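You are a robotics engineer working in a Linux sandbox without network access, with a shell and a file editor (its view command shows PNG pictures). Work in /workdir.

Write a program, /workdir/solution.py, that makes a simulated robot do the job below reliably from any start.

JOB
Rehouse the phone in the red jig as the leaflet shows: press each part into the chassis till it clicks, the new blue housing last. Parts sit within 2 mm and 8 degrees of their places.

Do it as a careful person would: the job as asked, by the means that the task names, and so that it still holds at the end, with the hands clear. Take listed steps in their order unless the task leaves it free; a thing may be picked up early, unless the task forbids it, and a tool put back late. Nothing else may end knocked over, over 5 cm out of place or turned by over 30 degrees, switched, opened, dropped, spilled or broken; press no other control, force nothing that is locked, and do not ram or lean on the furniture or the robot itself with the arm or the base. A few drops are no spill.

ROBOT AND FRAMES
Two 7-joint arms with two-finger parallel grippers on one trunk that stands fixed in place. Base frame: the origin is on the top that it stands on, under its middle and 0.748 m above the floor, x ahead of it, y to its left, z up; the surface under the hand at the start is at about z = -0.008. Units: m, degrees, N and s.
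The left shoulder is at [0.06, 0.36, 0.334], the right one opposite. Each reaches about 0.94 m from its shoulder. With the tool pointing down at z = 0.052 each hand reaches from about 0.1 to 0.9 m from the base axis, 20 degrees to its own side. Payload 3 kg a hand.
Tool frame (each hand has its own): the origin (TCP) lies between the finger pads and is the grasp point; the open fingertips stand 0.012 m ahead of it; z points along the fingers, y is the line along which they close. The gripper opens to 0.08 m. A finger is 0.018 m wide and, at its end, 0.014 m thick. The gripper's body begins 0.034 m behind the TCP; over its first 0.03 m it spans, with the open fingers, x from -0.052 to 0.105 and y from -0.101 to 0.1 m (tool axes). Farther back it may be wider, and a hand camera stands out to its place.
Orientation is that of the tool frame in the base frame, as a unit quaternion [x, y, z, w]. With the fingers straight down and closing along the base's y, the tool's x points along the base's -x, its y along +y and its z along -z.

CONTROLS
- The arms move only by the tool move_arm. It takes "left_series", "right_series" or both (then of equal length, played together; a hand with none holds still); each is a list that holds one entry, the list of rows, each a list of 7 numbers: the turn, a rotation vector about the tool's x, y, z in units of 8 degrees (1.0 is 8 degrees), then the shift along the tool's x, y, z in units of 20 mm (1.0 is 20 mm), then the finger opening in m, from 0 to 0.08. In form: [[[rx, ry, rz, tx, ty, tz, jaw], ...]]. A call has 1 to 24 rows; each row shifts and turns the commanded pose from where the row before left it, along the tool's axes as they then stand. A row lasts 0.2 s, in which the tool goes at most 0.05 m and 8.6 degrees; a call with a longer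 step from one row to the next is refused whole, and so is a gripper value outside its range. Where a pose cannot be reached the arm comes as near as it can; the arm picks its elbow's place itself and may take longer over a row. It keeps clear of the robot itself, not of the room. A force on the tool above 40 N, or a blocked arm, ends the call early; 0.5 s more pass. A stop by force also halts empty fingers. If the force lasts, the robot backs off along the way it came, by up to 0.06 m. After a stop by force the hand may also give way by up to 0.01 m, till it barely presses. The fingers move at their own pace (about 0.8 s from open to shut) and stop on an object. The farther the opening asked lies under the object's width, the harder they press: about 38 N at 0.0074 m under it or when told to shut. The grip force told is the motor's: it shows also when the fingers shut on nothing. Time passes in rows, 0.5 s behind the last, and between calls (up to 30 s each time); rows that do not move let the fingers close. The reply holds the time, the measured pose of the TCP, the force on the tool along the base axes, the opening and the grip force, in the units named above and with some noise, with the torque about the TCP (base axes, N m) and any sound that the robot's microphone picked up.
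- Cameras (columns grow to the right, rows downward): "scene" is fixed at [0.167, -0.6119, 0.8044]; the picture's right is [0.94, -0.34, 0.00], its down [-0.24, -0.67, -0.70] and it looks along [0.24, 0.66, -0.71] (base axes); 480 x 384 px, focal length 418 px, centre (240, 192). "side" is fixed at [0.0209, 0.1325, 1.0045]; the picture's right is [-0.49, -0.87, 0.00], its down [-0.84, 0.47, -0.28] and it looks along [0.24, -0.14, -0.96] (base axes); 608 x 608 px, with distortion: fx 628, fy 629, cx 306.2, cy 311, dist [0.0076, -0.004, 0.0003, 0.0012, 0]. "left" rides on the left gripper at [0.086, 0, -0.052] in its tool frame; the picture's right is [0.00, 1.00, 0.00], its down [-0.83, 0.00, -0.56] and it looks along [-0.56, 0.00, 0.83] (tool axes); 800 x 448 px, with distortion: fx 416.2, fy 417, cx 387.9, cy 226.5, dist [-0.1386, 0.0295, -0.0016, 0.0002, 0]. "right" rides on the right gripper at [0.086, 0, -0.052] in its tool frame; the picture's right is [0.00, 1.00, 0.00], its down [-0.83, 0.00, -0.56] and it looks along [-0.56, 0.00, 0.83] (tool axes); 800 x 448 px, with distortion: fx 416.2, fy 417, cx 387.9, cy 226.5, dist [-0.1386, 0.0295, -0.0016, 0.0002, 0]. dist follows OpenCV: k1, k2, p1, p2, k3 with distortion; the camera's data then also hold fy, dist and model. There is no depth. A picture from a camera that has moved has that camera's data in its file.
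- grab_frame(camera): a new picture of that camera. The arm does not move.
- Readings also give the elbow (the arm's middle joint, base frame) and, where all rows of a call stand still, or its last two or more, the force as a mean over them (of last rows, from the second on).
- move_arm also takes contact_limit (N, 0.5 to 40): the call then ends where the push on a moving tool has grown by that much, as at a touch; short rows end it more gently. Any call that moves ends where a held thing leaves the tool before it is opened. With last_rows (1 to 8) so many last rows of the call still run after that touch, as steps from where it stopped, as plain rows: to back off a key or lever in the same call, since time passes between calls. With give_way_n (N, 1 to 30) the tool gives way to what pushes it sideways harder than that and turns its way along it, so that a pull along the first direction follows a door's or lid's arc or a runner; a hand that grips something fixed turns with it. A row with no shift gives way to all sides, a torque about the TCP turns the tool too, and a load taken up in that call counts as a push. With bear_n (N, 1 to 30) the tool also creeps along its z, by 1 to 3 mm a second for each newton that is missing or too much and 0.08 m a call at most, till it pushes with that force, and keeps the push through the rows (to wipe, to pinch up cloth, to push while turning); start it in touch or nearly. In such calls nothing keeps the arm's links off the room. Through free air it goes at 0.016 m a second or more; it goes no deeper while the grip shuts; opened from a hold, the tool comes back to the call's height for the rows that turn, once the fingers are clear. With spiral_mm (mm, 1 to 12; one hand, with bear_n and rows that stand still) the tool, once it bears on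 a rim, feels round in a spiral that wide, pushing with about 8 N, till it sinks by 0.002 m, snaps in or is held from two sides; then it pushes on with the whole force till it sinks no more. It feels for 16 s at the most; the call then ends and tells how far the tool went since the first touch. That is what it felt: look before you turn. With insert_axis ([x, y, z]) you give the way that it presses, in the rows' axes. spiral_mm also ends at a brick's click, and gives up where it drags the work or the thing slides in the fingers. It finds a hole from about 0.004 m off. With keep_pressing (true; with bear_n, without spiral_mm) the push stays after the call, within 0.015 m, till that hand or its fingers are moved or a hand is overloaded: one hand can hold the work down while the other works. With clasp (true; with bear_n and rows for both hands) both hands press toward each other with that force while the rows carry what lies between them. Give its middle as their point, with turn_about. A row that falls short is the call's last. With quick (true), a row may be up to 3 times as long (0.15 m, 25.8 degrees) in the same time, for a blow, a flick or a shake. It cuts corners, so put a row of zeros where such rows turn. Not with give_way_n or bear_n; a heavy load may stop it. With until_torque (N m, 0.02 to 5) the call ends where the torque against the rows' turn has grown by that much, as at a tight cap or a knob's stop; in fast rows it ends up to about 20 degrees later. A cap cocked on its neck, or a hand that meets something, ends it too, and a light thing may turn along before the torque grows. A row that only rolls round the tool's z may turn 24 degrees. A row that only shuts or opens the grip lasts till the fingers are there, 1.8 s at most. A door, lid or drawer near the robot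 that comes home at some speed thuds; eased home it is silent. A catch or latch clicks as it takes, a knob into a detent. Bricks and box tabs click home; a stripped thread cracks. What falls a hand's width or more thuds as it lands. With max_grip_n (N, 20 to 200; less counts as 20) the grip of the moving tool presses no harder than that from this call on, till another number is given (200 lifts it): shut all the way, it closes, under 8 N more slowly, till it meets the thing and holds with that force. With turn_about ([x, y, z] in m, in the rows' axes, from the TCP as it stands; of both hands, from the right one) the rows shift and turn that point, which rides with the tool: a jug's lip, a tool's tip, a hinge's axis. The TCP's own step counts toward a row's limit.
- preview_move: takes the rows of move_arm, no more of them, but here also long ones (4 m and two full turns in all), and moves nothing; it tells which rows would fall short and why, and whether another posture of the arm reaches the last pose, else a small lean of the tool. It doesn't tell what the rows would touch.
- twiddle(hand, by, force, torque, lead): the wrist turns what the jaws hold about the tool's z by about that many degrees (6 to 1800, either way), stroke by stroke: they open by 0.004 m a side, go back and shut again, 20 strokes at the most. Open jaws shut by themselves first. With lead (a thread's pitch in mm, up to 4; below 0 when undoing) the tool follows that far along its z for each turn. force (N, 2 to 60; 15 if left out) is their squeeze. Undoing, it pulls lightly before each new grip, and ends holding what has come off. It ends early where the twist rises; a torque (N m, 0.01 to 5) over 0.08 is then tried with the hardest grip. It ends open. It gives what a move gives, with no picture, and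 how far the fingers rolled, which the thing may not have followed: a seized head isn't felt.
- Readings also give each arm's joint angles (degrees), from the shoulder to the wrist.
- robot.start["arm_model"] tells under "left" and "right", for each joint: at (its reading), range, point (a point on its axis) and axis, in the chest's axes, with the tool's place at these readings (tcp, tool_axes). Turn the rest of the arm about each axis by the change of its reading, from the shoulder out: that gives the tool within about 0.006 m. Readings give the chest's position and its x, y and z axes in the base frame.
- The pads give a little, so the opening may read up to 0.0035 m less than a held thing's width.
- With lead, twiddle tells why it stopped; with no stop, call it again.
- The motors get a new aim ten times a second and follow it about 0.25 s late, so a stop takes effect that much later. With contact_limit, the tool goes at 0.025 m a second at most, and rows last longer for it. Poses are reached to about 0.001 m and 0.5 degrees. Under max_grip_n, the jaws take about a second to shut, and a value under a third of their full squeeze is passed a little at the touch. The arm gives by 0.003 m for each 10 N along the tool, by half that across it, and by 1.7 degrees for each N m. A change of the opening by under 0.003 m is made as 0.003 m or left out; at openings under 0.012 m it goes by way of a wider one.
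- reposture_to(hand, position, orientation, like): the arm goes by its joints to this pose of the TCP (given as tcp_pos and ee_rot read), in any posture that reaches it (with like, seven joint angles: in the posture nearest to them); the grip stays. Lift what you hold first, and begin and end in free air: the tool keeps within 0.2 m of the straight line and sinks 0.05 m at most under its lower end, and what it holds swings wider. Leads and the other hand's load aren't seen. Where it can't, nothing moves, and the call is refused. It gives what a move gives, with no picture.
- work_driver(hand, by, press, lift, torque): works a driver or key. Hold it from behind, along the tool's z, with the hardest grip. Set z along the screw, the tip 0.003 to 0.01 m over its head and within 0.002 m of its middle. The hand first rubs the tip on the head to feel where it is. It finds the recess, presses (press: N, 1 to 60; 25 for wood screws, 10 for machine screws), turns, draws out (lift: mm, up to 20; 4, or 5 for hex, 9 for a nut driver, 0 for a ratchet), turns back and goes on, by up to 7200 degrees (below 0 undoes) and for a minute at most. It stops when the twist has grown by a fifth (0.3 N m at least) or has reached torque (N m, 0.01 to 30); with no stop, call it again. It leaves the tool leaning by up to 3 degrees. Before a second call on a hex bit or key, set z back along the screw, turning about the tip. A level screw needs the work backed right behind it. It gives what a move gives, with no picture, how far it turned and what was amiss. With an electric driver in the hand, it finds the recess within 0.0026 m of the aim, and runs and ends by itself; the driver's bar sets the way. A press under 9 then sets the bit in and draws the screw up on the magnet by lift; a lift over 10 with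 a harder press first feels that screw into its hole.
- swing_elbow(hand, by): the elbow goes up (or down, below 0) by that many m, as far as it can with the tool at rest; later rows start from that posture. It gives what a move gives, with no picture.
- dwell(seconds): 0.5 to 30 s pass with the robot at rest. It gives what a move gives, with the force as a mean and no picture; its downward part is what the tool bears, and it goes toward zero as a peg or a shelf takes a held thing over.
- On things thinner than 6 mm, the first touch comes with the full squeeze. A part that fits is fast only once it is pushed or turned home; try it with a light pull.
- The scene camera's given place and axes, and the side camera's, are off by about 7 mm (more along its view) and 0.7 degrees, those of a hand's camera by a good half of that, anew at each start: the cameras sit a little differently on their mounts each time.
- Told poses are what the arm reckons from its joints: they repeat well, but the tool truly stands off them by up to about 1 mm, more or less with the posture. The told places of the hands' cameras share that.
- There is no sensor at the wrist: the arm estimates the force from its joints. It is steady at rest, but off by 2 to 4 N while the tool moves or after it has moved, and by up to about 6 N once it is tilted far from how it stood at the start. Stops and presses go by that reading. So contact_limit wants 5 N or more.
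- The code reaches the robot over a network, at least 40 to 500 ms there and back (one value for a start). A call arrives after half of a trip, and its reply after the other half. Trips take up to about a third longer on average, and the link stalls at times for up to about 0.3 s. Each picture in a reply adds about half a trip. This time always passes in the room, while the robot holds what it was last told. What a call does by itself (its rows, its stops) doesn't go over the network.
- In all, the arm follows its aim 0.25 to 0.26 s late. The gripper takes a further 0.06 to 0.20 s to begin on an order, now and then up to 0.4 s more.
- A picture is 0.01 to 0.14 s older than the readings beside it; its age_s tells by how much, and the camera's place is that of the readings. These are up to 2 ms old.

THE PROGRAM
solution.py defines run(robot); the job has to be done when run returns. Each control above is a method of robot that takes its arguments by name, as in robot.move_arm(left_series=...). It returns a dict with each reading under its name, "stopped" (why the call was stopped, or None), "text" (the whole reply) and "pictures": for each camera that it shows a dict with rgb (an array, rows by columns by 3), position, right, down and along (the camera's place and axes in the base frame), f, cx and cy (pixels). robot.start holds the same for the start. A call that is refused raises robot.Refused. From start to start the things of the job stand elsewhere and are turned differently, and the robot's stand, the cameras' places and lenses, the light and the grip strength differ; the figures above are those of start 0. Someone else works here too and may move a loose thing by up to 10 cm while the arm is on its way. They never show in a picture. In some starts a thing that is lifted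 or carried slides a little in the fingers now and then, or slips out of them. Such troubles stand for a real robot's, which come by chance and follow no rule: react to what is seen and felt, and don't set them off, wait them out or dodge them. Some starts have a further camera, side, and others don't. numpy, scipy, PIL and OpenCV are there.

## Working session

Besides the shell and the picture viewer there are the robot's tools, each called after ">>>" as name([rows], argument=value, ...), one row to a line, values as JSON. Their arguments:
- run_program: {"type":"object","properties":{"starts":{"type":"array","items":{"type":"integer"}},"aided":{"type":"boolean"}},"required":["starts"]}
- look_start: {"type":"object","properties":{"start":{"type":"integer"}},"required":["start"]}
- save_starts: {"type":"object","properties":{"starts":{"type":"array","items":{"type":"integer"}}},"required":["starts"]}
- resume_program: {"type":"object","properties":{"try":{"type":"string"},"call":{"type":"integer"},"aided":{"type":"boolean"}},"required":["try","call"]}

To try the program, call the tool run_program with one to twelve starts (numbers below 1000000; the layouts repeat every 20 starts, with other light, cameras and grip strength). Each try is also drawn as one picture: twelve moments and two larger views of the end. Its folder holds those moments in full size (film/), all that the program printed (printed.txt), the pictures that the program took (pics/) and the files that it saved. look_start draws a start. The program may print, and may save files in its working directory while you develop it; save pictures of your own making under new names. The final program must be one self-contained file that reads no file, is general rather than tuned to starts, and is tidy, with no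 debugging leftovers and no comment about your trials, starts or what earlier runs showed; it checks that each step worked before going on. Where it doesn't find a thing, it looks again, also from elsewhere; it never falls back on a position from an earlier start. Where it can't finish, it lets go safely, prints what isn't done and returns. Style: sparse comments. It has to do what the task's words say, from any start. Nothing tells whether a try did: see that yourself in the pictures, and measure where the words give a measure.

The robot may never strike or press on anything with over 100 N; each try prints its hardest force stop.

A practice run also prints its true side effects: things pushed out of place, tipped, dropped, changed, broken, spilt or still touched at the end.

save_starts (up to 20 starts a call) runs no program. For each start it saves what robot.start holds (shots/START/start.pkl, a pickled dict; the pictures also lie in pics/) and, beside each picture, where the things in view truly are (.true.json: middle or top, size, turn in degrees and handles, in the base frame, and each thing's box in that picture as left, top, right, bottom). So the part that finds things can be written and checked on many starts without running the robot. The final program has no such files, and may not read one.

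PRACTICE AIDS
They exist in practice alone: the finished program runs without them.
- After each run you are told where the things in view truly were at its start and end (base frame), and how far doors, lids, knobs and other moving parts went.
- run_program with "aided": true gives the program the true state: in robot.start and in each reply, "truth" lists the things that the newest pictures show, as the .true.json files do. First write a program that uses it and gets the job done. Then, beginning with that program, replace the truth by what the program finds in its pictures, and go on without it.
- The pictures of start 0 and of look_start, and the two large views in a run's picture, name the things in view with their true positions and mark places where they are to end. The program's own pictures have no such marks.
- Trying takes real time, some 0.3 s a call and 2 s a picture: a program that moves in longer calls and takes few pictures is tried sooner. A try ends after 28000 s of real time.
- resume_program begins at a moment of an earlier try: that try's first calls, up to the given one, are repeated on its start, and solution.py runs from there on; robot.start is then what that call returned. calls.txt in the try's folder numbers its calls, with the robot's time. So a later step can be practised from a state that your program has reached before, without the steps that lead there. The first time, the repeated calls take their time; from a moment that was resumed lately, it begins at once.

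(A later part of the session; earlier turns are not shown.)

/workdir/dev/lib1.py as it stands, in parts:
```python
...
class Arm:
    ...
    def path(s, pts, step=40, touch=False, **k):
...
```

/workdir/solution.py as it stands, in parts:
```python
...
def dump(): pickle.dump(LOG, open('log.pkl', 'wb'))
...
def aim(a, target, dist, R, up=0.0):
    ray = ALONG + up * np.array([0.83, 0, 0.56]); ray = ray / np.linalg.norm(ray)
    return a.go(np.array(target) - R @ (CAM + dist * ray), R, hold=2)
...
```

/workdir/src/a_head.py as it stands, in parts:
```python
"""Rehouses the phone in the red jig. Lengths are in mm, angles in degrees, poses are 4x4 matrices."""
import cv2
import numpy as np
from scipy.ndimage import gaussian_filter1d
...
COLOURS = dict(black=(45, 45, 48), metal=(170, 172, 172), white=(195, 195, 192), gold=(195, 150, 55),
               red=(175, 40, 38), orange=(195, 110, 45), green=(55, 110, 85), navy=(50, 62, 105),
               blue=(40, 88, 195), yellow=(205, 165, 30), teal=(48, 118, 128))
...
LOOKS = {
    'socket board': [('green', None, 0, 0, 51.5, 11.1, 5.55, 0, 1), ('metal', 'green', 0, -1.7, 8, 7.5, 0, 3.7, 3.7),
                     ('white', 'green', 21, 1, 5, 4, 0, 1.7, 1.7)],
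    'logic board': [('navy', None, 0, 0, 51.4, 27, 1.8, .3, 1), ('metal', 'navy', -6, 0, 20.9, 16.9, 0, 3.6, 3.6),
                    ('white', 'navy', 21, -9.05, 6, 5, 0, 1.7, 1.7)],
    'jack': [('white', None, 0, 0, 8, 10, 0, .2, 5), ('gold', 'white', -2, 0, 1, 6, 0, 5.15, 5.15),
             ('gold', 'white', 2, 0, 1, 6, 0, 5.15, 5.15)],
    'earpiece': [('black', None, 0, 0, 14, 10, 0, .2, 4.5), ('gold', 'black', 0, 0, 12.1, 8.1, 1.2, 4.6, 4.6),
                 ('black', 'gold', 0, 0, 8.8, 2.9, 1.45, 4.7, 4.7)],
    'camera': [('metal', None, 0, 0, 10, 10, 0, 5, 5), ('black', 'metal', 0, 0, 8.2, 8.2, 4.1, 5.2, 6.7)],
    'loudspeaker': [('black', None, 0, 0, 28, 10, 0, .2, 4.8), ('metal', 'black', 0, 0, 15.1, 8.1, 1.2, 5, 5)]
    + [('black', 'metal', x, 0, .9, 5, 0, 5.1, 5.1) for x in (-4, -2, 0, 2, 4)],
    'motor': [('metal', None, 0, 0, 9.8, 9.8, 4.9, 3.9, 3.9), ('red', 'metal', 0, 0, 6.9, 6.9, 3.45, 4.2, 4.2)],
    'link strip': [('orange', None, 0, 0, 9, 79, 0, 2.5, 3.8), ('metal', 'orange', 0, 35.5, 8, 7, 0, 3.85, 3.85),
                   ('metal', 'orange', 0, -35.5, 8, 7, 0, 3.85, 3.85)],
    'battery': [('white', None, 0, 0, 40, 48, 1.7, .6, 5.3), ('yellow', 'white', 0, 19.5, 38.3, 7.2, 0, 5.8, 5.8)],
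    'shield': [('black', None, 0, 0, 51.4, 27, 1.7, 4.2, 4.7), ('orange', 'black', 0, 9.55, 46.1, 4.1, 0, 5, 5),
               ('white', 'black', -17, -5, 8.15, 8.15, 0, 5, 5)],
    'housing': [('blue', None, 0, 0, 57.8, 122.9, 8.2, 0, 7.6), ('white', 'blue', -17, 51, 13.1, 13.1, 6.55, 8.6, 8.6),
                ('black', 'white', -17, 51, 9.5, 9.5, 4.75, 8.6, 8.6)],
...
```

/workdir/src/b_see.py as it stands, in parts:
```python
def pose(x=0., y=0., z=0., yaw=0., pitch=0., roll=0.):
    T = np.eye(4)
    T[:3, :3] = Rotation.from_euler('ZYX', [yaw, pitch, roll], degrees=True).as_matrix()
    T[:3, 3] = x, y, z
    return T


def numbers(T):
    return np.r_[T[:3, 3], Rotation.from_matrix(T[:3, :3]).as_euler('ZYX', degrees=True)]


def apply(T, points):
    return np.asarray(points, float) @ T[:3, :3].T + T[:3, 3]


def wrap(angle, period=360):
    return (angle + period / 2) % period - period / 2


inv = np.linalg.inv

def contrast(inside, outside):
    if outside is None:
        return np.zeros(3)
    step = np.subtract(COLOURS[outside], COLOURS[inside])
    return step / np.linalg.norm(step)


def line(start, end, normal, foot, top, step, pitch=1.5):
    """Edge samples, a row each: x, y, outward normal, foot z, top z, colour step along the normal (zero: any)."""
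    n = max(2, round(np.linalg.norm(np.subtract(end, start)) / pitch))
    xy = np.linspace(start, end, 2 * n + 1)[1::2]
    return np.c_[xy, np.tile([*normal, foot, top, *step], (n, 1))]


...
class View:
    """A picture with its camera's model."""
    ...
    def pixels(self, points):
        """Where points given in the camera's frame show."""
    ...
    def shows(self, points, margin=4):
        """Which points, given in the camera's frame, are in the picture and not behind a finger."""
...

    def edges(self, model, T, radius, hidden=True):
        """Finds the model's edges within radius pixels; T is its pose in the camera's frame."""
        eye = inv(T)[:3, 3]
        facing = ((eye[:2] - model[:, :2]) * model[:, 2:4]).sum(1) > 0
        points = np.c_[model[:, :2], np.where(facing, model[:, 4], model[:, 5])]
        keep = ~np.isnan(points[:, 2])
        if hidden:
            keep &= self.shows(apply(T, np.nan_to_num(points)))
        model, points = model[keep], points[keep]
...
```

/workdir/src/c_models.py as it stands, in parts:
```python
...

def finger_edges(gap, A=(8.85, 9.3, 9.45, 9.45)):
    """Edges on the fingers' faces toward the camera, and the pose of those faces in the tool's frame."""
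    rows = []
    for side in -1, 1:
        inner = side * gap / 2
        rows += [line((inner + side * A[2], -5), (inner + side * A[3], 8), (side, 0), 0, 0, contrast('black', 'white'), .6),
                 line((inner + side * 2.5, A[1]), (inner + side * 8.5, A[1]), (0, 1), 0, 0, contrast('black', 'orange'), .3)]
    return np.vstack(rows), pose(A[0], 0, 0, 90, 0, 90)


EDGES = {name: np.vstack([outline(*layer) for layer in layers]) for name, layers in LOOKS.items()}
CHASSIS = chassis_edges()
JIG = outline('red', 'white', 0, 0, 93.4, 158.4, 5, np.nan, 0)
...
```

View /workdir/v/a.png

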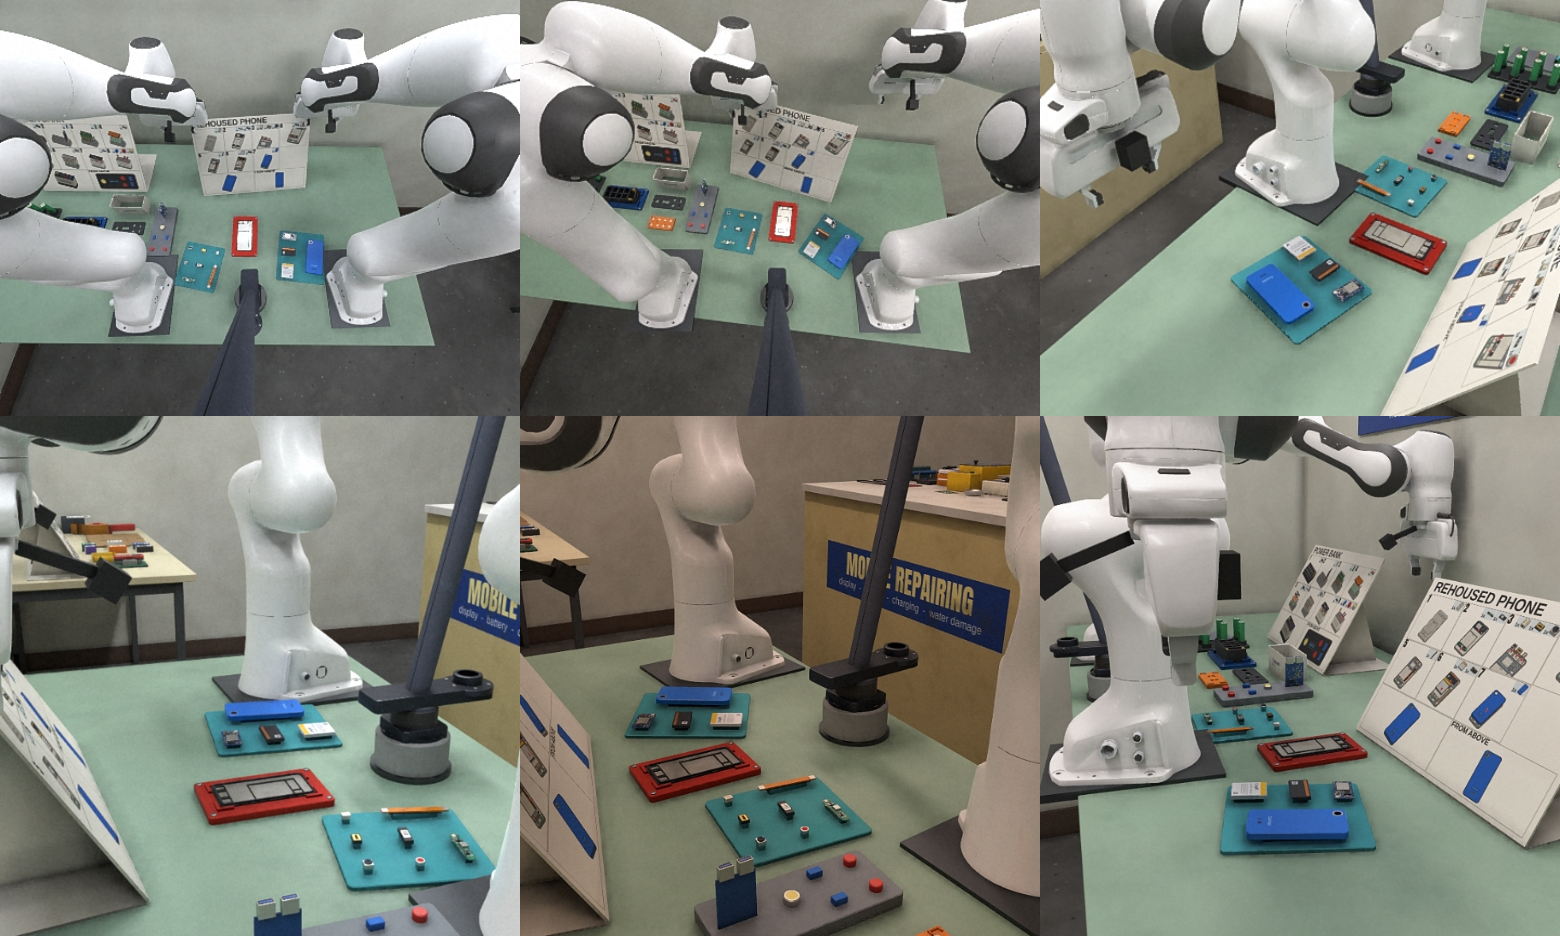

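```bash
cd /workdir; python3 - <<'E'
s=open('src/a_head.py').read()
s=s.replace("51.5, 11.1, 5.55, 0, 1), ('metal', 'green', 0, -1.7, 8, 7.5, 0, 3.7, 3.7)","51.5, 11.1, 5.55, .7, 1.1), ('metal', 'green', 0, -1.7, 8, 7.5, 0, 3.8, 3.8)").replace("21, 1, 5, 4, 0, 1.7, 1.7","21, 1, 5, 4, 0, 1.8, 1.8")
s=s.replace("1.8, .3, 1), ('metal', 'navy', -6, 0, 20.9, 16.9, 0, 3.6, 3.6)","1.8, .8, 1), ('metal', 'navy', -6, 0, 20.9, 16.9, 0, 3.75, 3.75)").replace("21, -9.05, 6, 5, 0, 1.7, 1.7","21, -9, 6, 5, 0, 1.8, 1.8")
s=s.replace("14, 10, 0, .2, 4.5","14, 10, 0, .4, 4.3").replace("28, 10, 0, .2, 4.8","28, 10, 0, .4, 4.8").replace("9, 79, 0, 2.5, 3.8","9, 79, 0, 3.7, 3.7").replace("1.7, 4.2, 4.7","1.7, 4.7, 4.7").replace("8.2, 0, 7.6","8.2, -.3, 7.6")
open('src/a_head.py','w').write(s)
s=open('src/b_see.py').read()
s=s.replace('''    step = np.subtract(COLOURS[outside], COLOURS[inside])
    return step / np.linalg.norm(step)
''','''    colours = np.array([COLOURS[inside], COLOURS[outside]], float)
    step = colours[1] - colours[0]
    if colours.max(1).min() > 150:
        step -= step.mean()
    return step / np.linalg.norm(step)
''').replace('''def contrast(inside, outside):
''','''def contrast(inside, outside):
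    """The way the colour changes across an edge; between two bright colours only the hue is dependable."""
''')
s=s.replace('''    def edges(self, model''','''    def plan(self, T, half, grain):
        """The plane z = 0 of T as seen from above, and which of it shows."""
        x, y = np.meshgrid(*(np.arange(-n, n + 1) * grain for n in np.round(np.divide(half, grain))))
        points = apply(inv(self.camera) @ T, np.stack([x, y, 0 * x], -1))
        return cv2.remap(self.image, self.pixels(points).astype(np.float32), None, cv2.INTER_LINEAR,
                         borderMode=cv2.BORDER_REPLICATE), self.shows(points)

    def edges(self, model''')
open('src/b_see.py','w').write(s)
s=open('src/c_models.py').read()
s+='''

def template(name, ground, grain):
    half = np.round((np.array(LOOKS[name][0][4:6]) / 2 + 3) / grain).astype(int)
    x, y = np.meshgrid(*(np.arange(-3 * n - 1, 3 * n + 2) * grain / 3 for n in half))
    image = np.full((*x.shape, 3), ground, np.float32)
    for colour, _, cx, cy, width, length, radius, _, _ in LOOKS[name]:
        corner = np.maximum([abs(x - cx) - width / 2 + radius, abs(y - cy) - length / 2 + radius], 0)
        image[np.hypot(*corner) <= radius] = COLOURS[colour]
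    return cv2.GaussianBlur(cv2.resize(image, tuple(2 * half + 1), interpolation=cv2.INTER_AREA), (0, 0), .8)


def spot(view, name, guess, reach, turn, grounds=(COLOURS['teal'],)):
    """The best likeness of a part within reach and turn of a guess: (score, pose)."""
    size, top = np.hypot(*LOOKS[name][0][4:6]), LOOKS[name][1][8]
    plane = pose(*numbers(guess)[:4]) @ pose(z=top)
    grain = max((view.camera[2, 3] - plane[2, 3]) / view.focal[0], size / 90, reach / 400)
    image, shown = view.plan(plane, [reach + size / 2 + 5] * 2, grain)
    side, steps = len(image), int(np.ceil(turn * (size + 8) / 420))
    best = -1, guess
    for yaw in np.linspace(-turn, turn, 2 * steps + 1):
        M = cv2.getRotationMatrix2D((side // 2, side // 2), yaw, 1)
        turned, valid = (cv2.warpAffine(a, M, (side, side)) for a in (image, shown.astype(np.uint8)))
        left, up, width, height = cv2.boundingRect(valid)
        turned, valid = (a[up:up + height, left:left + width] for a in (turned, valid))
        for ground in grounds:
            model = template(name, ground, grain)
            rows, columns = model.shape[:2]
            if height < rows or width < columns:
                continue
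            inner = np.s_[rows // 2:height - rows // 2, columns // 2:width - columns // 2]
            mean = cv2.blur(turned, (columns, rows))[inner]
            variance = (cv2.blur(turned ** 2, (columns, rows))[inner] - mean ** 2).sum(2)
            tint, expected = model.mean((0, 1)), model.var((0, 1)).sum()
            score = cv2.matchTemplate(turned, model, cv2.TM_CCOEFF) / (rows * columns)
            score /= np.sqrt(expected * np.maximum(variance, expected / 4))
            cosine = mean @ tint / (np.linalg.norm(mean, axis=2) * np.linalg.norm(tint) + 1)
            score = (score - 1.5 * np.maximum(np.arccos(np.minimum(cosine, 1)) - .12, 0)) * valid[inner]
            _, peak, _, (x, y) = cv2.minMaxLoc(score)
            if peak > best[0]:
                shift = np.array([x + left + columns // 2, y + up + rows // 2]) - side // 2
                best = peak, plane @ pose(yaw=yaw) @ pose(*shift * grain, -top)
    return best
'''
open('src/c_models.py','w').write(s)
E
cat > dev/d1.py <<'E'
from u import *
TT=pickle.load(open('dev/p2.pkl','rb'))
for ri,run in enumerate(('010_start3','010_start10','010_start15')):
    L=pickle.load(open(f'runs/{run}/log.pkl','rb')); P,J=L.pop(); T={**TT[2*ri],**TT[2*ri+1]}
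    for l in L[:2]:
        H=np.eye(4); H[:3,:3]=l['R']; H[:3,3]=l['p']; v=View(l['pic'],None,H,l['gap']); t=time.time(); o=[]
        for n in LOOKS:
            s,G=spot(v,n,pose(*v.camera[:2,3],T[n][2,3],-90),350,45); d=numbers(inv(T[n])@G); o.append('%s %.2f %.0f/%.0f'%(n[:6],s,np.hypot(*d[:2]),d[3]))
        print(run,l['hand'][0],'%.1fs'%(time.time()-t),' | '.join(o))
E
python3 dev/d1.py
```

```text
010_start3 l 12.7s socket 0.65 101/0 | logic  0.79 7/2 | jack 0.92 5/6 | earpie 0.86 4/-4 | camera 0.83 5/9 | loudsp 0.83 4/1 | motor 0.92 4/37 | link s 0.75 3/3 | batter 0.91 5/-1 | shield 0.78 6/3 | housin 0.50 10/-2
010_start3 r 12.9s socket 0.62 133/0 | logic  0.85 2/2 | jack 0.92 3/6 | earpie 0.35 273/41 | camera 0.72 392/-21 | loudsp 0.52 72/19 | motor 0.46 112/7 | link s 0.76 3/3 | batter 0.89 5/-1 | shield 0.81 3/3 | housin 0.72 4/1
010_start10 l 12.8s socket 0.72 3/-1 | logic  0.79 3/-2 | jack 0.91 2/-2 | earpie 0.53 3/3 | camera 0.65 2/1 | loudsp 0.73 3/2 | motor 0.86 3/45 | link s 0.82 4/-0 | batter 0.86 3/1 | shield 0.75 4/-1 | housin 0.25 18/-34
010_start10 r 12.1s socket 0.63 128/-20 | logic  0.79 4/-2 | jack 0.91 7/-2 | earpie 0.32 284/18 | camera 0.77 387/31 | loudsp 0.58 69/-25 | motor 0.45 107/-15 | link s 0.79 8/-0 | batter 0.90 5/1 | shield 0.86 4/-1 | housin 0.69 3/0
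010_start15 l 11.2s socket 0.68 2/-2 | logic  0.75 3/-3 | jack 0.95 1/-3 | earpie 0.80 1/2 | camera 0.85 1/-0 | loudsp 0.83 1/1 | motor 0.92 1/-16 | link s 0.77 1/-1 | batter 0.92 2/-0 | shield 0.73 2/-2 | housin 0.24 33/13
010_start15 r 11.6s socket 0.61 127/-15 | logic  0.82 4/3 | jack 0.92 8/-3 | earpie 0.37 308/-13 | camera 0.75 462/15 | loudsp 0.55 67/-8 | motor 0.46 107/-16 | link s 0.80 9/-1 | batter 0.92 4/-0 | shield 0.87 4/-2 | housin 0.72 4/-1
```

```bash
cd /workdir; cat > /tmp/a.py <<'E'
import sys; sys.path.insert(0,'dev')
from u import *
A=pickle.load(open('dev/layouts.pkl','rb'))
for s,d in A.items():
    T={k:pose(*v[0]) for k,v in d.items()}
    gap=lambda M,p=(0,0,0): (-96-apply(inv(T['leaflet'])@M,p)[1]) if 'leaflet' in T else np.nan
    o='%2d leaf: jigtop %4.0f'%(s,gap(T['chassis'],(-17,51,0)))
    for k in ('camera','jack','logic','housing'): o+=' %s %4.0f'%(k,gap(T[k]) if k in T else np.nan)
    for k in ('camera','earpiece','motor','socket'):
        if k in T: o+=' | ch in %s %s'%(k[:3],np.round(numbers(inv(T[k])@T['charger'])[[0,1,3] if k=='camera' else [0,1]]))
    if 'sleeve' in T and 'camera' in T: o+=' sl %s'%np.round(numbers(inv(T['camera'])@T['sleeve'])[:2])
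    print(o)
print(d['charger'][1],[d['sleeve'] for d in A.values() if 'sleeve' in d][0])
E
python3 /tmp/a.py
```

```text
 0 leaf: jigtop  115 camera   68 jack   80 logic  184 housing  281 | ch in cam [-94.  -7.   3.] | ch in ear [-144.  -11.] | ch in mot [-94.  50.] | ch in soc [-116.  108.]
 1 leaf: jigtop  160 camera   65 jack   92 logic  218 housing  245 | ch in cam [-102.  -89.   16.] | ch in ear [-149.  -94.] | ch in mot [-102.  -32.] | ch in soc [-126.   26.]
 2 leaf: jigtop  114 camera   94 jack  129 logic  168 housing  244 | ch in cam [-118.   71.    4.] | ch in ear [-170.   64.] | ch in mot [-115.  128.] | ch in soc [-136.  185.] sl [-255.   93.]
 3 leaf: jigtop  129 camera  140 jack  169 logic  169 housing  199 | ch in cam [-123.   47.    9.] | ch in ear [-174.   41.] | ch in mot [-121.  104.] | ch in soc [-142.  162.] sl [-262.   58.]
 4 leaf: jigtop  129 camera  218 jack  247 logic  209 housing  295 | ch in cam [-137.  111.   11.] | ch in ear [-190.  104.] | ch in mot [-134.  169.] | ch in soc [-154.  227.] sl [-276.  118.]
 5 leaf: jigtop  107 camera  144 jack  153 logic   70 housing  141 | ch in cam [-122.   62.    4.] | ch in ear [-174.   56.] | ch in mot [-119.  118.] | ch in soc [-140.  176.] sl [-258.   86.]
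 6 leaf: jigtop  123 camera   52 jack   58 logic  114 housing  191 | ch in cam [-92.  -6.  -5.] | ch in ear [-142.  -10.] | ch in mot [-91.  51.] | ch in soc [-113.  108.]
 7 leaf: jigtop  123 camera  122 jack  132 logic  129 housing  229 | ch in cam [-97.  40.   3.] | ch in ear [-149.   34.] | ch in mot [-96.  97.] | ch in soc [-119.  154.] sl [-234.   66.]
 8 leaf: jigtop   60 camera   53 jack   75 logic  116 housing  198 | ch in cam [-116.   11.   10.] | ch in ear [-168.    5.] | ch in mot [-116.   68.] | ch in soc [-137.  126.] sl [-255.   19.]
 9 leaf: jigtop  116 camera  nan jack  nan logic  162 housing  270 | ch in ear [-134.   21.] | ch in soc [-104.  140.]
10 leaf: jigtop  118 camera   89 jack   93 logic  147 housing  168 | ch in cam [-120.  -21.    6.] | ch in ear [-169.  -27.] | ch in mot [-118.   36.] | ch in soc [-140.   93.] sl [-258.   -4.]
11 leaf: jigtop   91 camera   51 jack   49 logic  166 housing  240 | ch in cam [-101.   11.   -6.] | ch in ear [-152.    6.] | ch in soc [-121.  125.]
12 leaf: jigtop   63 camera  100 jack   91 logic   88 housing  165 | ch in cam [-92.  70.  -5.] | ch in ear [-144.   65.] | ch in mot [-90. 127.] | ch in soc [-111.  185.]
13 leaf: jigtop  126 camera  193 jack  183 logic  207 housing  283 | ch in cam [-66. 146. -13.] | ch in ear [-122.  143.] | ch in mot [-63. 203.] | ch in soc [-83. 260.] sl [-192.  207.]
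14 leaf: jigtop   93 camera  171 jack  156 logic   83 housing  176 | ch in cam [-107.   71.    4.] | ch in ear [-159.   65.] | ch in mot [-105.  128.] | ch in soc [-126.  185.]
15 leaf: jigtop  142 camera  172 jack  190 logic  173 housing  281 | ch in cam [-115.   71.    4.] | ch in ear [-167.   65.] | ch in mot [-112.  128.] | ch in soc [-133.  186.]
16 leaf: jigtop  134 camera  151 jack  136 logic  183 housing  221 | ch in cam [-101.   38.   -4.] | ch in ear [-152.   32.] | ch in mot [-99.  95.] | ch in soc [-121.  152.] sl [-234.   79.]
17 leaf: jigtop   60 camera   46 jack   65 logic   71 housing  138 | ch in cam [-120.   10.    8.] | ch in ear [-170.    4.] | ch in mot [-118.   68.] | ch in soc [-140.  126.]
18 leaf: jigtop  105 camera   92 jack  135 logic  182 housing  283 | ch in cam [-129.   25.   15.] | ch in ear [-179.   18.] | ch in mot [-128.   83.] | ch in soc [-150.  141.] sl [-268.   20.]
19 leaf: jigtop  nan camera  nan jack  nan logic  nan housing  nan | ch in cam [-109.   92.    4.] | ch in ear [-162.   86.] | ch in mot [-106.  149.] | ch in soc [-127.  207.] sl [-246.  113.]
[ 7. 40. 77.] (array([379., 504.,  -8., -88.]), array([122.,  54.,  60.]))
```

```bash
cd /workdir; python3 - <<'E'
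s=open('src/a_head.py').read()
s=s.replace("import cv2\n","from collections import namedtuple\n\nimport cv2\n")
s+='''
# In the leaflet's order. seat: in the chassis's frame; grip: x, y, fingertip z and width in the part's frame;
# presses: points on its top; turns: how the hand may be turned against the part.
Part = namedtuple('Part', 'seat grip presses turns')
SQUARE, ROUND = (0, 180, -180), tuple(range(-90, 91, 10))
PARTS = {
    'socket board': Part((0, -52.7, 2.95), (0, -1.7, 2.7, 8.8), [(0, -1.7, 4)], SQUARE),
    'logic board': Part((0, 30.57, 2.95), (-6, 0, 2.6, 21), [(-2, 0, 3.8)], SQUARE),
    'earpiece': Part((0, 51.12, 2.95), (0, 0, 2.6, 14), [(0, 0, 4.5)], SQUARE),
    'jack': Part((17, 51.12, 2.95), (0, 0, 3.4, 8), [(1, 0, 5)], SQUARE),
    'camera': Part((-17, 51.12, 2.95), (0, 0, 5.1, 8.4), [(0, 0, 6.8)], ROUND),
    'motor': Part((-20.75, -40.07, 2.95), (0, 0, 2.1, 10), [(0, 0, 4)], ROUND),
    'loudspeaker': Part((.3, -40.07, 2.95), (0, 0, 3.2, 28), [(0, 0, 4.8)], SQUARE),
    'link strip': Part((21, -15.1, 4.5), (0, 0, 1.8, 9), [(0, 0, 3.8)], SQUARE),
    'battery': Part((-5.7, -9, 2.95), (0, 0, 3.7, 40), [(0, 0, 5.7)], SQUARE),
    'shield': Part((0, 30.57, 4.5), (0, 0, 2.5, 51.4), [(0, 0, 5)], SQUARE),
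    'housing': Part((0, 0, 4), (0, 0, 3.5, 58), [(0, 0, 8.4)], SQUARE),
}
TIP = 12  # from the tool's centre to the fingertips
PEDESTAL = 3.7  # from the jig's plate up to the feet of the parts on the mats


class Trouble(Exception):
    """A step did not work."""
'''
open('src/a_head.py','w').write(s)
s=open('src/c_models.py').read()
a=s.index('def finger_edges'); b=s.index('EDGES = ')
s=s[:a]+'''def finger_edges(side):
    """The back and the end of a pad, on the finger's face toward the camera."""
    return np.vstack([line((side * 9.42, -5), (side * 9.42, 8), (side, 0), 0, 0, contrast('black', 'white'), .6),
                      line((side * 2.5, 9.5), (side * 8.5, 9.5), (0, 1), 0, 0, contrast('black', 'white'), .3)])


FINGERS = {side: finger_edges(side) for side in (-1, 1)}
'''+s[b:]
open('src/c_models.py','w').write(s)
E
cat > src/d_arm.py <<'E'


def above(T, x=0., y=0., z=0., turn=0., pitch=0.):
    """The tool pointing down at a point of T, closing along T's x, its camera on the side of T's -y."""
    return T @ pose(x, y, z, 90 + turn, pitch) @ np.diag([-1., 1, -1, 1])


def between(A, B, share):
    T = np.eye(4)
    T[:3, :3] = A[:3, :3] @ Rotation.from_rotvec(share * Rotation.from_matrix(A[:3, :3].T @ B[:3, :3]).as_rotvec()).as_matrix()
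    T[:3, 3] = A[:3, 3] + np.round(share * (B[:3, 3] - A[:3, 3]), 1)
    return T


def stride(A, B):
    """The turn and the shift from A to B, in A's axes."""
    T = inv(A) @ B
    return Rotation.from_matrix(T[:3, :3]).as_rotvec(degrees=True), T[:3, 3]


class Arm:
    def __init__(self, robot, name):
        self.robot, self.name, self.side = robot, name, 1 if name == 'left' else -1
        self.base = np.array(robot.start['arm_model'][name]['point'][0][:2]) * 1000
        self.mount, self.told_mounts, self.sounds = np.eye(4), [], []
        self.read(robot.start)
        self.aim, self.jaw = self.at, 80

    def read(self, reply):
        self.at = pose(*np.array(reply[self.name + '_tcp_pos']) * 1000)
        self.at[:3, :3] = Rotation.from_quat(reply[self.name + '_ee_rot']).as_matrix()
        self.gap = reply[self.name + '_finger_gap'] * 1000
        self.force = np.array(reply[self.name + '_ft_force'])
        self.sounds += [text for text in reply['text'].splitlines() if text.startswith('heard')]
        self.reply = reply; trace_reply(self, reply)  #D

    def series(self, poses):
        steps = [stride(A, B) for A, B in zip(poses, poses[1:])]
        return {self.name + '_series': [[np.r_[turn / 8, shift / 20, self.jaw / 1000].tolist() for turn, shift in steps]]}

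    def move(self, *targets, jaw=None, rest=2, step=40):
        """Goes through the targets in straight lines."""
        self.jaw = self.jaw if jaw is None else float(np.clip(jaw, 0, 80))
        poses = [self.aim]
        for target in targets:
            start = poses[-1]
            turn, shift = map(np.linalg.norm, stride(start, target))
            n = max(1, int(np.ceil(max(turn / 8, shift / step))))
            poses += [between(start, target, (i + 1) / n) for i in range(n)]
        poses += poses[-1:] * rest
        for i in range(0, len(poses) - 1, 24):
            reply = self.robot.move_arm(max_grip_n=20, **self.series(poses[i:i + 25]))
            self.read(reply)
            self.aim = poses[i:i + 25][-1]
            if reply['stopped'] or 'measured one' in reply['text'] or 'out of reach' in reply['text']:
                self.aim = self.at
                raise Trouble(f'the {self.name} arm was stopped')
        turn, shift = map(np.linalg.norm, stride(self.aim, self.at))
        if turn > 2.5 or shift > 3:
            trace('SHORT', turn, shift)  #D
            self.aim = self.at
            raise Trouble(f'the {self.name} arm fell short')

    def swing(self, target):
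        """Poses on an arc round the arm's own foot."""
        (r0, a0), (r1, a1) = ((np.hypot(x, y), np.arctan2(y, x)) for x, y in (T[:2, 3] - self.base for T in (self.aim, target)))
        poses = []
        for share in np.linspace(0, 1, int(abs(a1 - a0) / .4) + 2)[1:]:
            angle = a0 + share * (a1 - a0)
            poses.append(between(self.aim, target, share))
            poses[-1][:2, 3] = self.base + (r0 + share * (r1 - r0)) * np.array([np.cos(angle), np.sin(angle)])
        return poses

    def settle(self, target, within=.15, lever=10, tries=10):
        """Works off the joints' friction, till points within lever of the tool's axis are on target."""
        for i in range(tries):
            turn, shift = stride(self.at @ pose(z=TIP), target @ pose(z=TIP))
            turn[np.abs(np.radians(turn) * lever) < within * np.array([1.5, 1.5, .7])] = 0
            if np.abs(shift).max() <= within and not turn.any():
                break
            self.move(self.aim @ pose(*.7 * shift, *.7 * turn[::-1]), rest=1)
        trace('   settle', i, *stride(target @ pose(z=TIP), self.at @ pose(z=TIP)))  #D

    def reaches(self, *targets):
        try:
            text = self.robot.preview_move(**self.series([self.aim, *targets]))['text']
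        except self.robot.Refused:
            return False
        return 'every row is in reach' in text

    def look(self):
        picture = self.robot.grab_frame(camera=self.name)['pictures'][self.name]
        view = View(picture, self.mount, gap=self.gap)
        self.told_mounts.append(numbers(inv(self.at) @ view.told))
        view.hand = view.told @ inv(pose(*np.median(self.told_mounts, 0)))
        trace_view(self, view, picture)  #D
        return view
E
cat > src/e_job.py <<'E'


def locate(views, model, guess, spread, radii=(4, 2.5, 1.5)):
    """Refines a pose in the base frame. Returns it and the share of the edges that matched in each view."""
    x, count = fit(lambda x: [(v, model, inv(v.camera) @ guess @ pose(*x), True) for v in views], spread, radii)
    return guess @ pose(*x), count[:, 0] / np.maximum(count[:, 1], 20)


def patches(view, colour, z):
    """The red or teal patches at height z: (pose, width, length)."""
    origin = pose(300, 0, z)
    image, shown = view.plan(origin, (450, 950), 2)
    r, g, b = np.moveaxis(image / (image.sum(2, keepdims=True) + 20), 2, 0)
    mask = shown & (r - g > .15 if colour == 'red' else (np.minimum(g, b) - r > .11) & (abs(g - b) < .09))
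    mask = cv2.morphologyEx(mask.astype(np.uint8), cv2.MORPH_CLOSE, np.ones((5, 5)))
    for contour in cv2.findContours(mask, cv2.RETR_EXTERNAL, cv2.CHAIN_APPROX_SIMPLE)[0]:
        (x, y), (width, length), yaw = cv2.minAreaRect(contour)
        if width > length:
            width, length, yaw = length, width, yaw + 90
        yield origin @ pose(2 * x - 450, 2 * y - 950, 0, wrap(yaw + 90, 180) - 90), 2 * width, 2 * length


def find_jig(views):
    found = [(abs(width - 93) + abs(length - 158), T) for view in views for T, width, length in patches(view, 'red', 5)]
    miss, T = min(found, key=lambda f: f[0], default=(np.inf, None))
    return T if miss < 30 else None


class Job:
    def __init__(self, robot):
        self.robot = robot
        self.arms = [Arm(robot, 'left'), Arm(robot, 'right')]
        self.busy = None
        self.chassis, self.places, self.done = None, {}, []

    def park(self, arm):
        x, y = self.chassis[:2, 3] - arm.base
        angle = np.arctan2(y, x) + arm.side * np.radians(75)
        home = above(pose(*arm.base + 310 * np.array([np.cos(angle), np.sin(angle)]), 340, -90))
        arm.move(pose(z=max(340 - arm.aim[2, 3], 0)) @ arm.aim, rest=0)
        arm.move(*arm.swing(home))

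    def call(self, arm):
        """Gives the work area to one arm."""
        if self.busy is not arm:
            if self.busy:
                self.park(self.busy)
            self.busy = arm
            arm.move(*arm.swing(above(self.chassis, z=330)))

    def calibrate(self, arm):
        """Finds how the camera sits on the hand, from its own fingers and the level jig."""
        arm.move(above(self.chassis, 0, 35, 110, pitch=25), jaw=80, rest=4)
        views = [arm.look()]
        jig = find_jig(views)
        arm.move(above(jig, 0, 25, 80), jaw=20, rest=5)
        views.append(arm.look())

        def scene(x, models):
            items = []
            for view, drift in zip(views, (np.eye(4), pose(*x[10:16]))):
                to_camera = inv(view.told @ mount @ pose(*x[:6]))
                items += [(view, model, to_camera @ jig @ pose(*x[6:10]) @ drift, True) for model in models]
                items += [(view, model, to_camera @ view.hand @ pose(8.85, side * view.gap / 2, 0, 90, 0, 90), False)
                          for side, model in FINGERS.items()]
            return items

        mount = np.eye(4)
        for models, radii in ([JIG], (40, 20, 10, 5)), ([JIG, CHASSIS], (3, 2)), ([CHASSIS], (2, 1.5)):
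            x, count = fit(lambda x: scene(x, models), [3] * 3 + [.4] * 3 + [5] * 4 + [.1] * 3 + [.02] * 3, radii)
            mount, jig = mount @ pose(*x[:6]), jig @ pose(*x[6:10])
        trace('calib', arm.name, numbers(mount), numbers(jig), x[10:], count[:, 0] / count[:, 1])  #D
        arm.mount, self.chassis = mount, jig

    def survey(self):
        self.chassis = find_jig([View(p) for name, p in self.robot.start['pictures'].items()])
        for arm in self.arms:
            self.park(arm)
        best = {}
        for arm in self.arms[::-1]:
            self.call(arm)
            self.calibrate(arm)
            arm.move(above(self.chassis, z=200))
            views = []
            for side in 130, 200:
                arm.move(above(self.chassis, -side * arm.side, 30, 300, pitch=28), jaw=80, rest=3)
                views.append(arm.look())
            for mat, width, length in patches(views[1], 'teal', self.chassis[2, 3] + PEDESTAL):
                if width > 100:
                    for name in PARTS:
                        found = spot(views[1], name, pose(*mat[:3, 3], numbers(self.chassis)[3]), 110, 42)
                        if found[0] > best.get(name, (0,))[0]:
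                            best[name] = found
        self.places = {name: T for name, (_, T) in best.items()}
        for n, (s, T) in best.items(): trace('  ', n, round(s, 2), numbers(T)[:4])  #D

    def sight(self, arm, name, place, turn):
        """Measures a lying part from high and from low; leaves the hand over it."""
        x, y, tip, width = PARTS[name].grip
        arm.move(above(place, x, y, tip + TIP + 90, turn), jaw=width + 16, rest=3)
        views = [arm.look()]
        score, found = spot(views[0], name, place, 25, 0 if name == 'motor' else 15)
        place, share = locate(views, EDGES[name], found, [1, 1, .01, 4])
        arm.move(above(place, x, y, tip + TIP + 12, turn) @ pose(x=10))
        views.append(arm.look())
        place, share = locate(views, EDGES[name], place, [1, 1, 1, 2])
        trace('  sight', round(score, 2), numbers(place)[:4], share, 'z over jig %.2f' % (place[2, 3] - self.chassis[2, 3]))  #D
        return place

    def pick(self, arm, name, place, turn):
        """Grips and lifts a part. Returns its pose in the tool's frame."""
        x, y, tip, width = PARTS[name].grip
        grip = above(place, x, y, tip + TIP, turn)
        arm.move(pose(z=6) @ grip, jaw=max(width + 5, 13))
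        arm.move(grip, step=3)
        arm.settle(grip, .2)
        arm.move(jaw=width - 8, rest=6)
        trace('  grip gap %.1f' % arm.gap, arm.force, stride(grip, arm.at)[1])  #D
        held = inv(arm.at) @ place
        arm.move(pose(z=4) @ arm.aim, pose(z=22) @ arm.aim, step=10)
        view = arm.look()
        found, share = locate([view], EDGES[name], view.hand @ held, [.5, .5, .005, 1], (5, 3, 2, 1.5))
        trace('  held gap %.1f' % arm.gap, numbers(inv(view.hand @ held) @ found), share)  #D
        return inv(view.hand) @ found

    def insert(self, arm, name, held):
        part = PARTS[name]
        size = max(LOOKS[name][0][4:6]) / 2
        turn = wrap(-numbers(np.diag([-1., 1, -1, 1]) @ held)[3] - 90)
        aside = {'housing': 75, 'battery': 40, 'link strip': 40}.get(name, 0) * -arm.side
        arm.move(above(self.chassis, 0, 0, 70, turn) @ pose(-12, -aside), step=25, rest=3)
        view = arm.look()
        old = self.chassis  #D
        self.chassis, share = locate([view], CHASSIS, self.chassis, [1, 1, 1, .5])
        found, kept = locate([view], EDGES[name], view.hand @ held, [.5, .5, .005, 1], (3, 2, 1.5))
        trace('  chassis', numbers(inv(old) @ self.chassis)[:4], share, 'held', numbers(inv(view.hand @ held) @ found)[:4], kept)  #D
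        seat = self.chassis @ pose(*part.seat) @ inv(held)
        arm.move(pose(z=20) @ seat, pose(z=8) @ seat, pose(z=3.5) @ seat, step=20)
        arm.settle(pose(z=3.5) @ seat, .15, size)
        view = arm.look()
        c2, share = locate([view], CHASSIS, self.chassis, [1, 1, .01, .5], (2, 1.5))  #D
        found, kept = locate([view], EDGES[name], view.hand @ held, [.5, .5, .005, 1], (2, 1.5))  #D
        trace('  hover chassis', numbers(inv(self.chassis) @ c2)[:4], share, 'held', numbers(inv(view.hand @ held) @ found)[:4], kept)  #D
        arm.move(pose(z=-2) @ arm.aim, step=1)
        arm.settle(pose(z=1.5) @ seat, .15, size, 4)
        trace('  down', numbers(inv(self.chassis @ pose(*part.seat)) @ arm.at @ held), arm.force)  #D
        arm.move(jaw=max(part.grip[3] + 4, 13), rest=5)
        arm.move(pose(z=14) @ arm.aim, step=7)

    def inspect(self, arm, name, lift):
        seat = self.chassis @ pose(*PARTS[name].seat)
        arm.move(above(seat, 0, -10, 30), jaw=80, rest=4)
        views = [arm.look()]
        arm.move(above(self.chassis, 0, 15 + max(PARTS[name].seat[1], 0) / 2, 90))
        views.append(arm.look())
        old = self.chassis  #D
        self.chassis, s = locate(views[1:], CHASSIS, self.chassis, [1, 1, 1, .5], (3, 2, 1.5))
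        seat = self.chassis @ pose(*PARTS[name].seat)
        found, share = locate(views, EDGES[name], seat @ pose(z=lift), [1, 1, 1, 2, 3, 3], (6, 4, 2.5, 1.5))
        trace('  inspect', numbers(inv(seat) @ found), share, 'chassis', numbers(inv(old) @ self.chassis)[:4], s)  #D
        return found

    def press(self, arm, name, found):
        point = above(pose(*numbers(found)[:4]), *PARTS[name].presses[0]) @ pose(z=-TIP)
        arm.move(pose(z=20) @ point, pose(z=3) @ point, jaw=0, rest=3)
        arm.sounds.clear()
        for depth in 4, 7, 10:
            try:
                arm.move(*[pose(z=-depth) @ point] * 3, pose(z=3) @ point, step=2)
            except Trouble:
                arm.move(pose(z=3) @ point)
            if arm.sounds:
                break
        trace('  press', depth, arm.sounds)  #D
        arm.move(pose(z=14) @ point)

    def work(self):
        self.survey()
        for name in PARTS:
            trace('==', name)  #D
            place = self.places[name]
            if name == 'motor':
                place = pose(*place[:3, 3], numbers(self.places['loudspeaker'])[3])
            arm = self.arms[int((inv(self.chassis) @ place)[0, 3] > 0)]
            self.call(arm)
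            place = self.sight(arm, name, place, 0)
            held = self.pick(arm, name, place, 0)
            self.insert(arm, name, held)
            found = self.inspect(arm, name, 1.2)
            self.press(arm, name, found)
            self.inspect(arm, name, 0)
        self.park(self.busy)


def run(robot):
    try:  #D
        Job(robot).work()
    finally:  #D
        trace_end()  #D
E
cat > src/z_trace.py <<'E'


import pickle, sys
np.set_printoptions(precision=2, suppress=True, linewidth=200)
LOG, LINES, CALLS = [], [], [0]
def trace(*a): LINES.append(' '.join(map(str, a)))
def trace_reply(arm, r):
    CALLS[0] += 1
    x = [l for l in r['text'].split('\n') if not l.startswith(('clock', 'left_', 'right_', 'chest', 'left joints', 'right joints', 'head pan'))]
    if x and r['clock'] > 0: trace('   >>', r['clock'], x, arm.force)
def trace_view(arm, view, picture):
    LOG.append(dict(tag=sys._getframe(2).f_code.co_name, name=sys._getframe(2).f_locals.get('name'), arm=arm.name, pic=picture, hand=view.hand, gap=view.gap, mount=arm.mount, chassis=getattr(sys._getframe(2).f_locals.get('self'), 'chassis', None), t=arm.reply['clock']))
def trace_end():
    for l in LOG: l['pic'] = dict(l['pic'], rgb=cv2.imencode('.jpg', l['pic']['rgb'], [cv2.IMWRITE_JPEG_QUALITY, 97, cv2.IMWRITE_JPEG_SAMPLING_FACTOR, cv2.IMWRITE_JPEG_SAMPLING_FACTOR_444])[1])
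    pickle.dump(LOG, open('log.pkl', 'wb')); open('trace.txt', 'w').write('\n'.join(LINES) + '\n')
E
cat > build.sh <<'E'
#!/bin/bash
cd /workdir
if [ "$1" = final ]; then cat src/[a-e]_*.py | grep -v '#D$' > solution.py; else cat src/*.py > solution.py; fi
python3 -m py_compile solution.py && wc -l solution.py
E
chmod +x build.sh; ./build.sh; df -h /workdir | tail -1
cat >> dev/u.py <<'E'
def load(run):
    L=pickle.load(open(sorted(glob.glob(f'/workdir/runs/{run}/log.pkl'))[-1],'rb'))
    for l in L:
        l['pic']['rgb']=cv2.imdecode(l['pic']['rgb'],1)
    return L
def view(l): return View(l['pic'],l['mount'],l['hand'],l['gap'])
E
```

```text
601 solution.py
/dev/vda        252G  1.8G   80G   3% /
```

>>> run_program(starts=[3])

```text
start 3: the program crashed; ended at 52 s after 27 calls; force stops 0; side effects: none; picture: runs/011_start3/film.png
truly, at the start (base frame, m): blue logic board middle [0.311, -0.123, 0.012], turned -63.0 degrees; green socket board middle [0.18, 0.178, 0.012], turned -96.0 degrees; square camera middle [0.292, 0.187, 0.013], turned -98.0 degrees; gold earpiece middle [0.285, 0.138, 0.012], turned -100.0 degrees; white headphone jack middle [0.278, 0.088, 0.012], turned -95.0 degrees; round vibration motor middle [0.238, 0.195, 0.012], turned -97.0 degrees; long loudspeaker middle [0.231, 0.146, 0.012], turned -99.0 degrees; orange link strip middle [0.195, 0.096, 0.012], turned -101.0 degrees; black board shield middle [0.259, -0.152, 0.012], turned -58.0 degrees; small phone battery middle [0.199, -0.186, 0.012], turned -60.0 degrees; new blue housing middle [0.299, -0.238, 0.014], turned -62.0 degrees; blue charging board middle [0.356, 0.302, 0.039], turned -89.0 degrees; white sleeve middle [0.386, 0.438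, 0.027], turned -89.0 degrees; phone leaflet middle [0.561, -0.005, 0.129], turned -81.0 degrees; power bank leaflet middle [0.551, 0.612, 0.129], turned -89.0 degrees; silver torch lens middle [0.298, 0.302, 0.014], turned -89.0 degrees
truly, at the end (base frame, m): blue logic board middle [0.311, -0.123, 0.012], turned -63.0 degrees; green socket board middle [0.18, 0.178, 0.012], turned -96.0 degrees; square camera middle [0.292, 0.187, 0.013], turned -98.0 degrees; gold earpiece middle [0.285, 0.138, 0.012], turned -100.0 degrees; white headphone jack middle [0.278, 0.088, 0.012], turned -95.0 degrees; round vibration motor middle [0.238, 0.195, 0.012], turned -97.0 degrees; long loudspeaker middle [0.231, 0.146, 0.012], turned -99.0 degrees; orange link strip middle [0.195, 0.096, 0.012], turned -101.0 degrees; black board shield middle [0.259, -0.152, 0.012], turned -58.0 degrees; small phone battery middle [0.199, -0.186, 0.012], turned -60.0 degrees; new blue housing middle [0.299, -0.238, 0.014], turned -62.0 degrees; small parts mat middle [0.231, 0.146, 0.003], turned -98.0 degrees; red button middle [0.215, 0.278, 0.014], turned -89.0 degrees; blue port bung middle [0.259, 0.279, 0.014], turned -89.0 degrees; red button middle [0.214, 0.324, 0.014], turned -89.0 degrees; silver torch lens middle [0.298, 0.302, 0.014], turned -89.0 degrees
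Traceback (most recent call last):
  File "solution.py", line 584, in run
    Job(robot).work()
    ~~~~~~~~~~~~~~~^^
  File "solution.py", line 573, in work
    place = self.sight(arm, name, place, 0)
  File "solution.py", line 487, in sight
    arm.move(above(place, x, y, tip + TIP + 90, turn), jaw=width + 16, rest=3)
    ~~~~~~~~^^^^^^^^^^^^^^^^^^^^^^^^^^^^^^^^^^^^^^^^^^^^^^^^^^^^^^^^^^^^^^^^^^
  File "solution.py", line 347, in move
    raise Trouble(f'the {self.name} arm was stopped')
<run_path>.Trouble: the left arm was stopped
```

```bash
cd /workdir; cat runs/011_start3/trace.txt; tail -3 runs/011_start3/calls.txt | cut -c1-300
```

```text
calib right [ 5.02 -2.21  3.22  0.27  0.1  -0.31] [279.06  -7.7    5.85 -88.81   0.     0.  ] [0.27 0.1  0.04 0.01 0.01 0.01] [1.   1.   1.   0.99 1.   1.  ]
calib left [ 1.22  1.25 -4.54  0.04 -0.47 -0.31] [279.27  -9.19   5.92 -89.13   0.     0.  ] [ 0.22 -0.67  0.06 -0.04 -0.01 -0.  ] [0.98 1.   1.   1.   1.   1.  ]
   socket board 0.65 [179.92 179.83   9.55 -94.81]
   logic board 0.82 [ 311.22 -121.35    9.55  -64.81]
   earpiece 0.81 [ 285.2   136.51    9.62 -103.13]
   jack 0.93 [278.    90.65   9.55 -88.81]
   camera 0.91 [ 292.58  185.56    9.62 -103.13]
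   motor 0.91 [ 238.06  193.9     9.62 -103.13]
   loudspeaker 0.84 [231.29 144.36   9.62 -99.63]
   link strip 0.78 [ 195.08   95.      9.62 -103.13]
   battery 0.9 [ 199.62 -184.84    9.55  -62.56]
   shield 0.85 [ 259.58 -150.96    9.55  -58.81]
   housing 0.67 [ 298.66 -236.17    9.55  -63.61]
== socket board
   >> 52.3 ['left hand out of reach, approached as far as the arm can: row 5 (row 5: joint 2, 4 at its end (1 is at the shoulder); short by 0.02 m and 3.0 degrees)'] [-0.9  1.3  1.2]
25 45.7 s move_arm
26 45.8 s grab_frame
27 52.3 s move_arm
```

```bash
cd /workdir; python3 - <<'E'
s=open('src/e_job.py').read()
s=s.replace('''            arm = self.arms[int((inv(self.chassis) @ place)[0, 3] > 0)]
''','''            arm = min(self.arms, key=lambda a: max(310 - np.hypot(*place[:2, 3] - a.base), 0) / 20 + (a is not self.busy))
''')
s=s.replace('''            self.call(arm)
            place = self.sight''','''            self.call(arm)
            arm.move(above(self.chassis, 0, 0, 110), rest=0)
            place = self.sight''')
open('src/e_job.py','w').write(s)
E
./build.sh
```

```text
602 solution.py
```

>>> run_program(starts=[3])

```text
start 3: the program ran to its end; ended at 776 s after 608 calls; force stops 1, the hardest at 40 N; side effects: none; picture: runs/012_start3/film.png
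truly, at the start (base frame, m): blue logic board middle [0.311, -0.123, 0.012], turned -63.0 degrees; green socket board middle [0.18, 0.178, 0.012], turned -96.0 degrees; square camera middle [0.292, 0.187, 0.013], turned -98.0 degrees; gold earpiece middle [0.285, 0.138, 0.012], turned -100.0 degrees; white headphone jack middle [0.278, 0.088, 0.012], turned -95.0 degrees; round vibration motor middle [0.238, 0.195, 0.012], turned -97.0 degrees; long loudspeaker middle [0.231, 0.146, 0.012], turned -99.0 degrees; orange link strip middle [0.195, 0.096, 0.012], turned -101.0 degrees; black board shield middle [0.259, -0.152, 0.012], turned -58.0 degrees; small phone battery middle [0.199, -0.186, 0.012], turned -60.0 degrees; new blue housing middle [0.299, -0.238, 0.014], turned -62.0 degrees; blue charging board middle [0.356, 0.302, 0.039], turned -89.0 degrees; white sleeve middle [0.386, 0.438, 0.027], turned -89.0 degrees; phone leaflet middle [0.561, -0.005, 0.129], turned -81.0 degrees; power bank leaflet middle [0.551, 0.612, 0.129], turned -89.0 degrees; silver torch lens middle [0.298, 0.302, 0.014], turned -89.0 degrees
truly, at the end (base frame, m):
```

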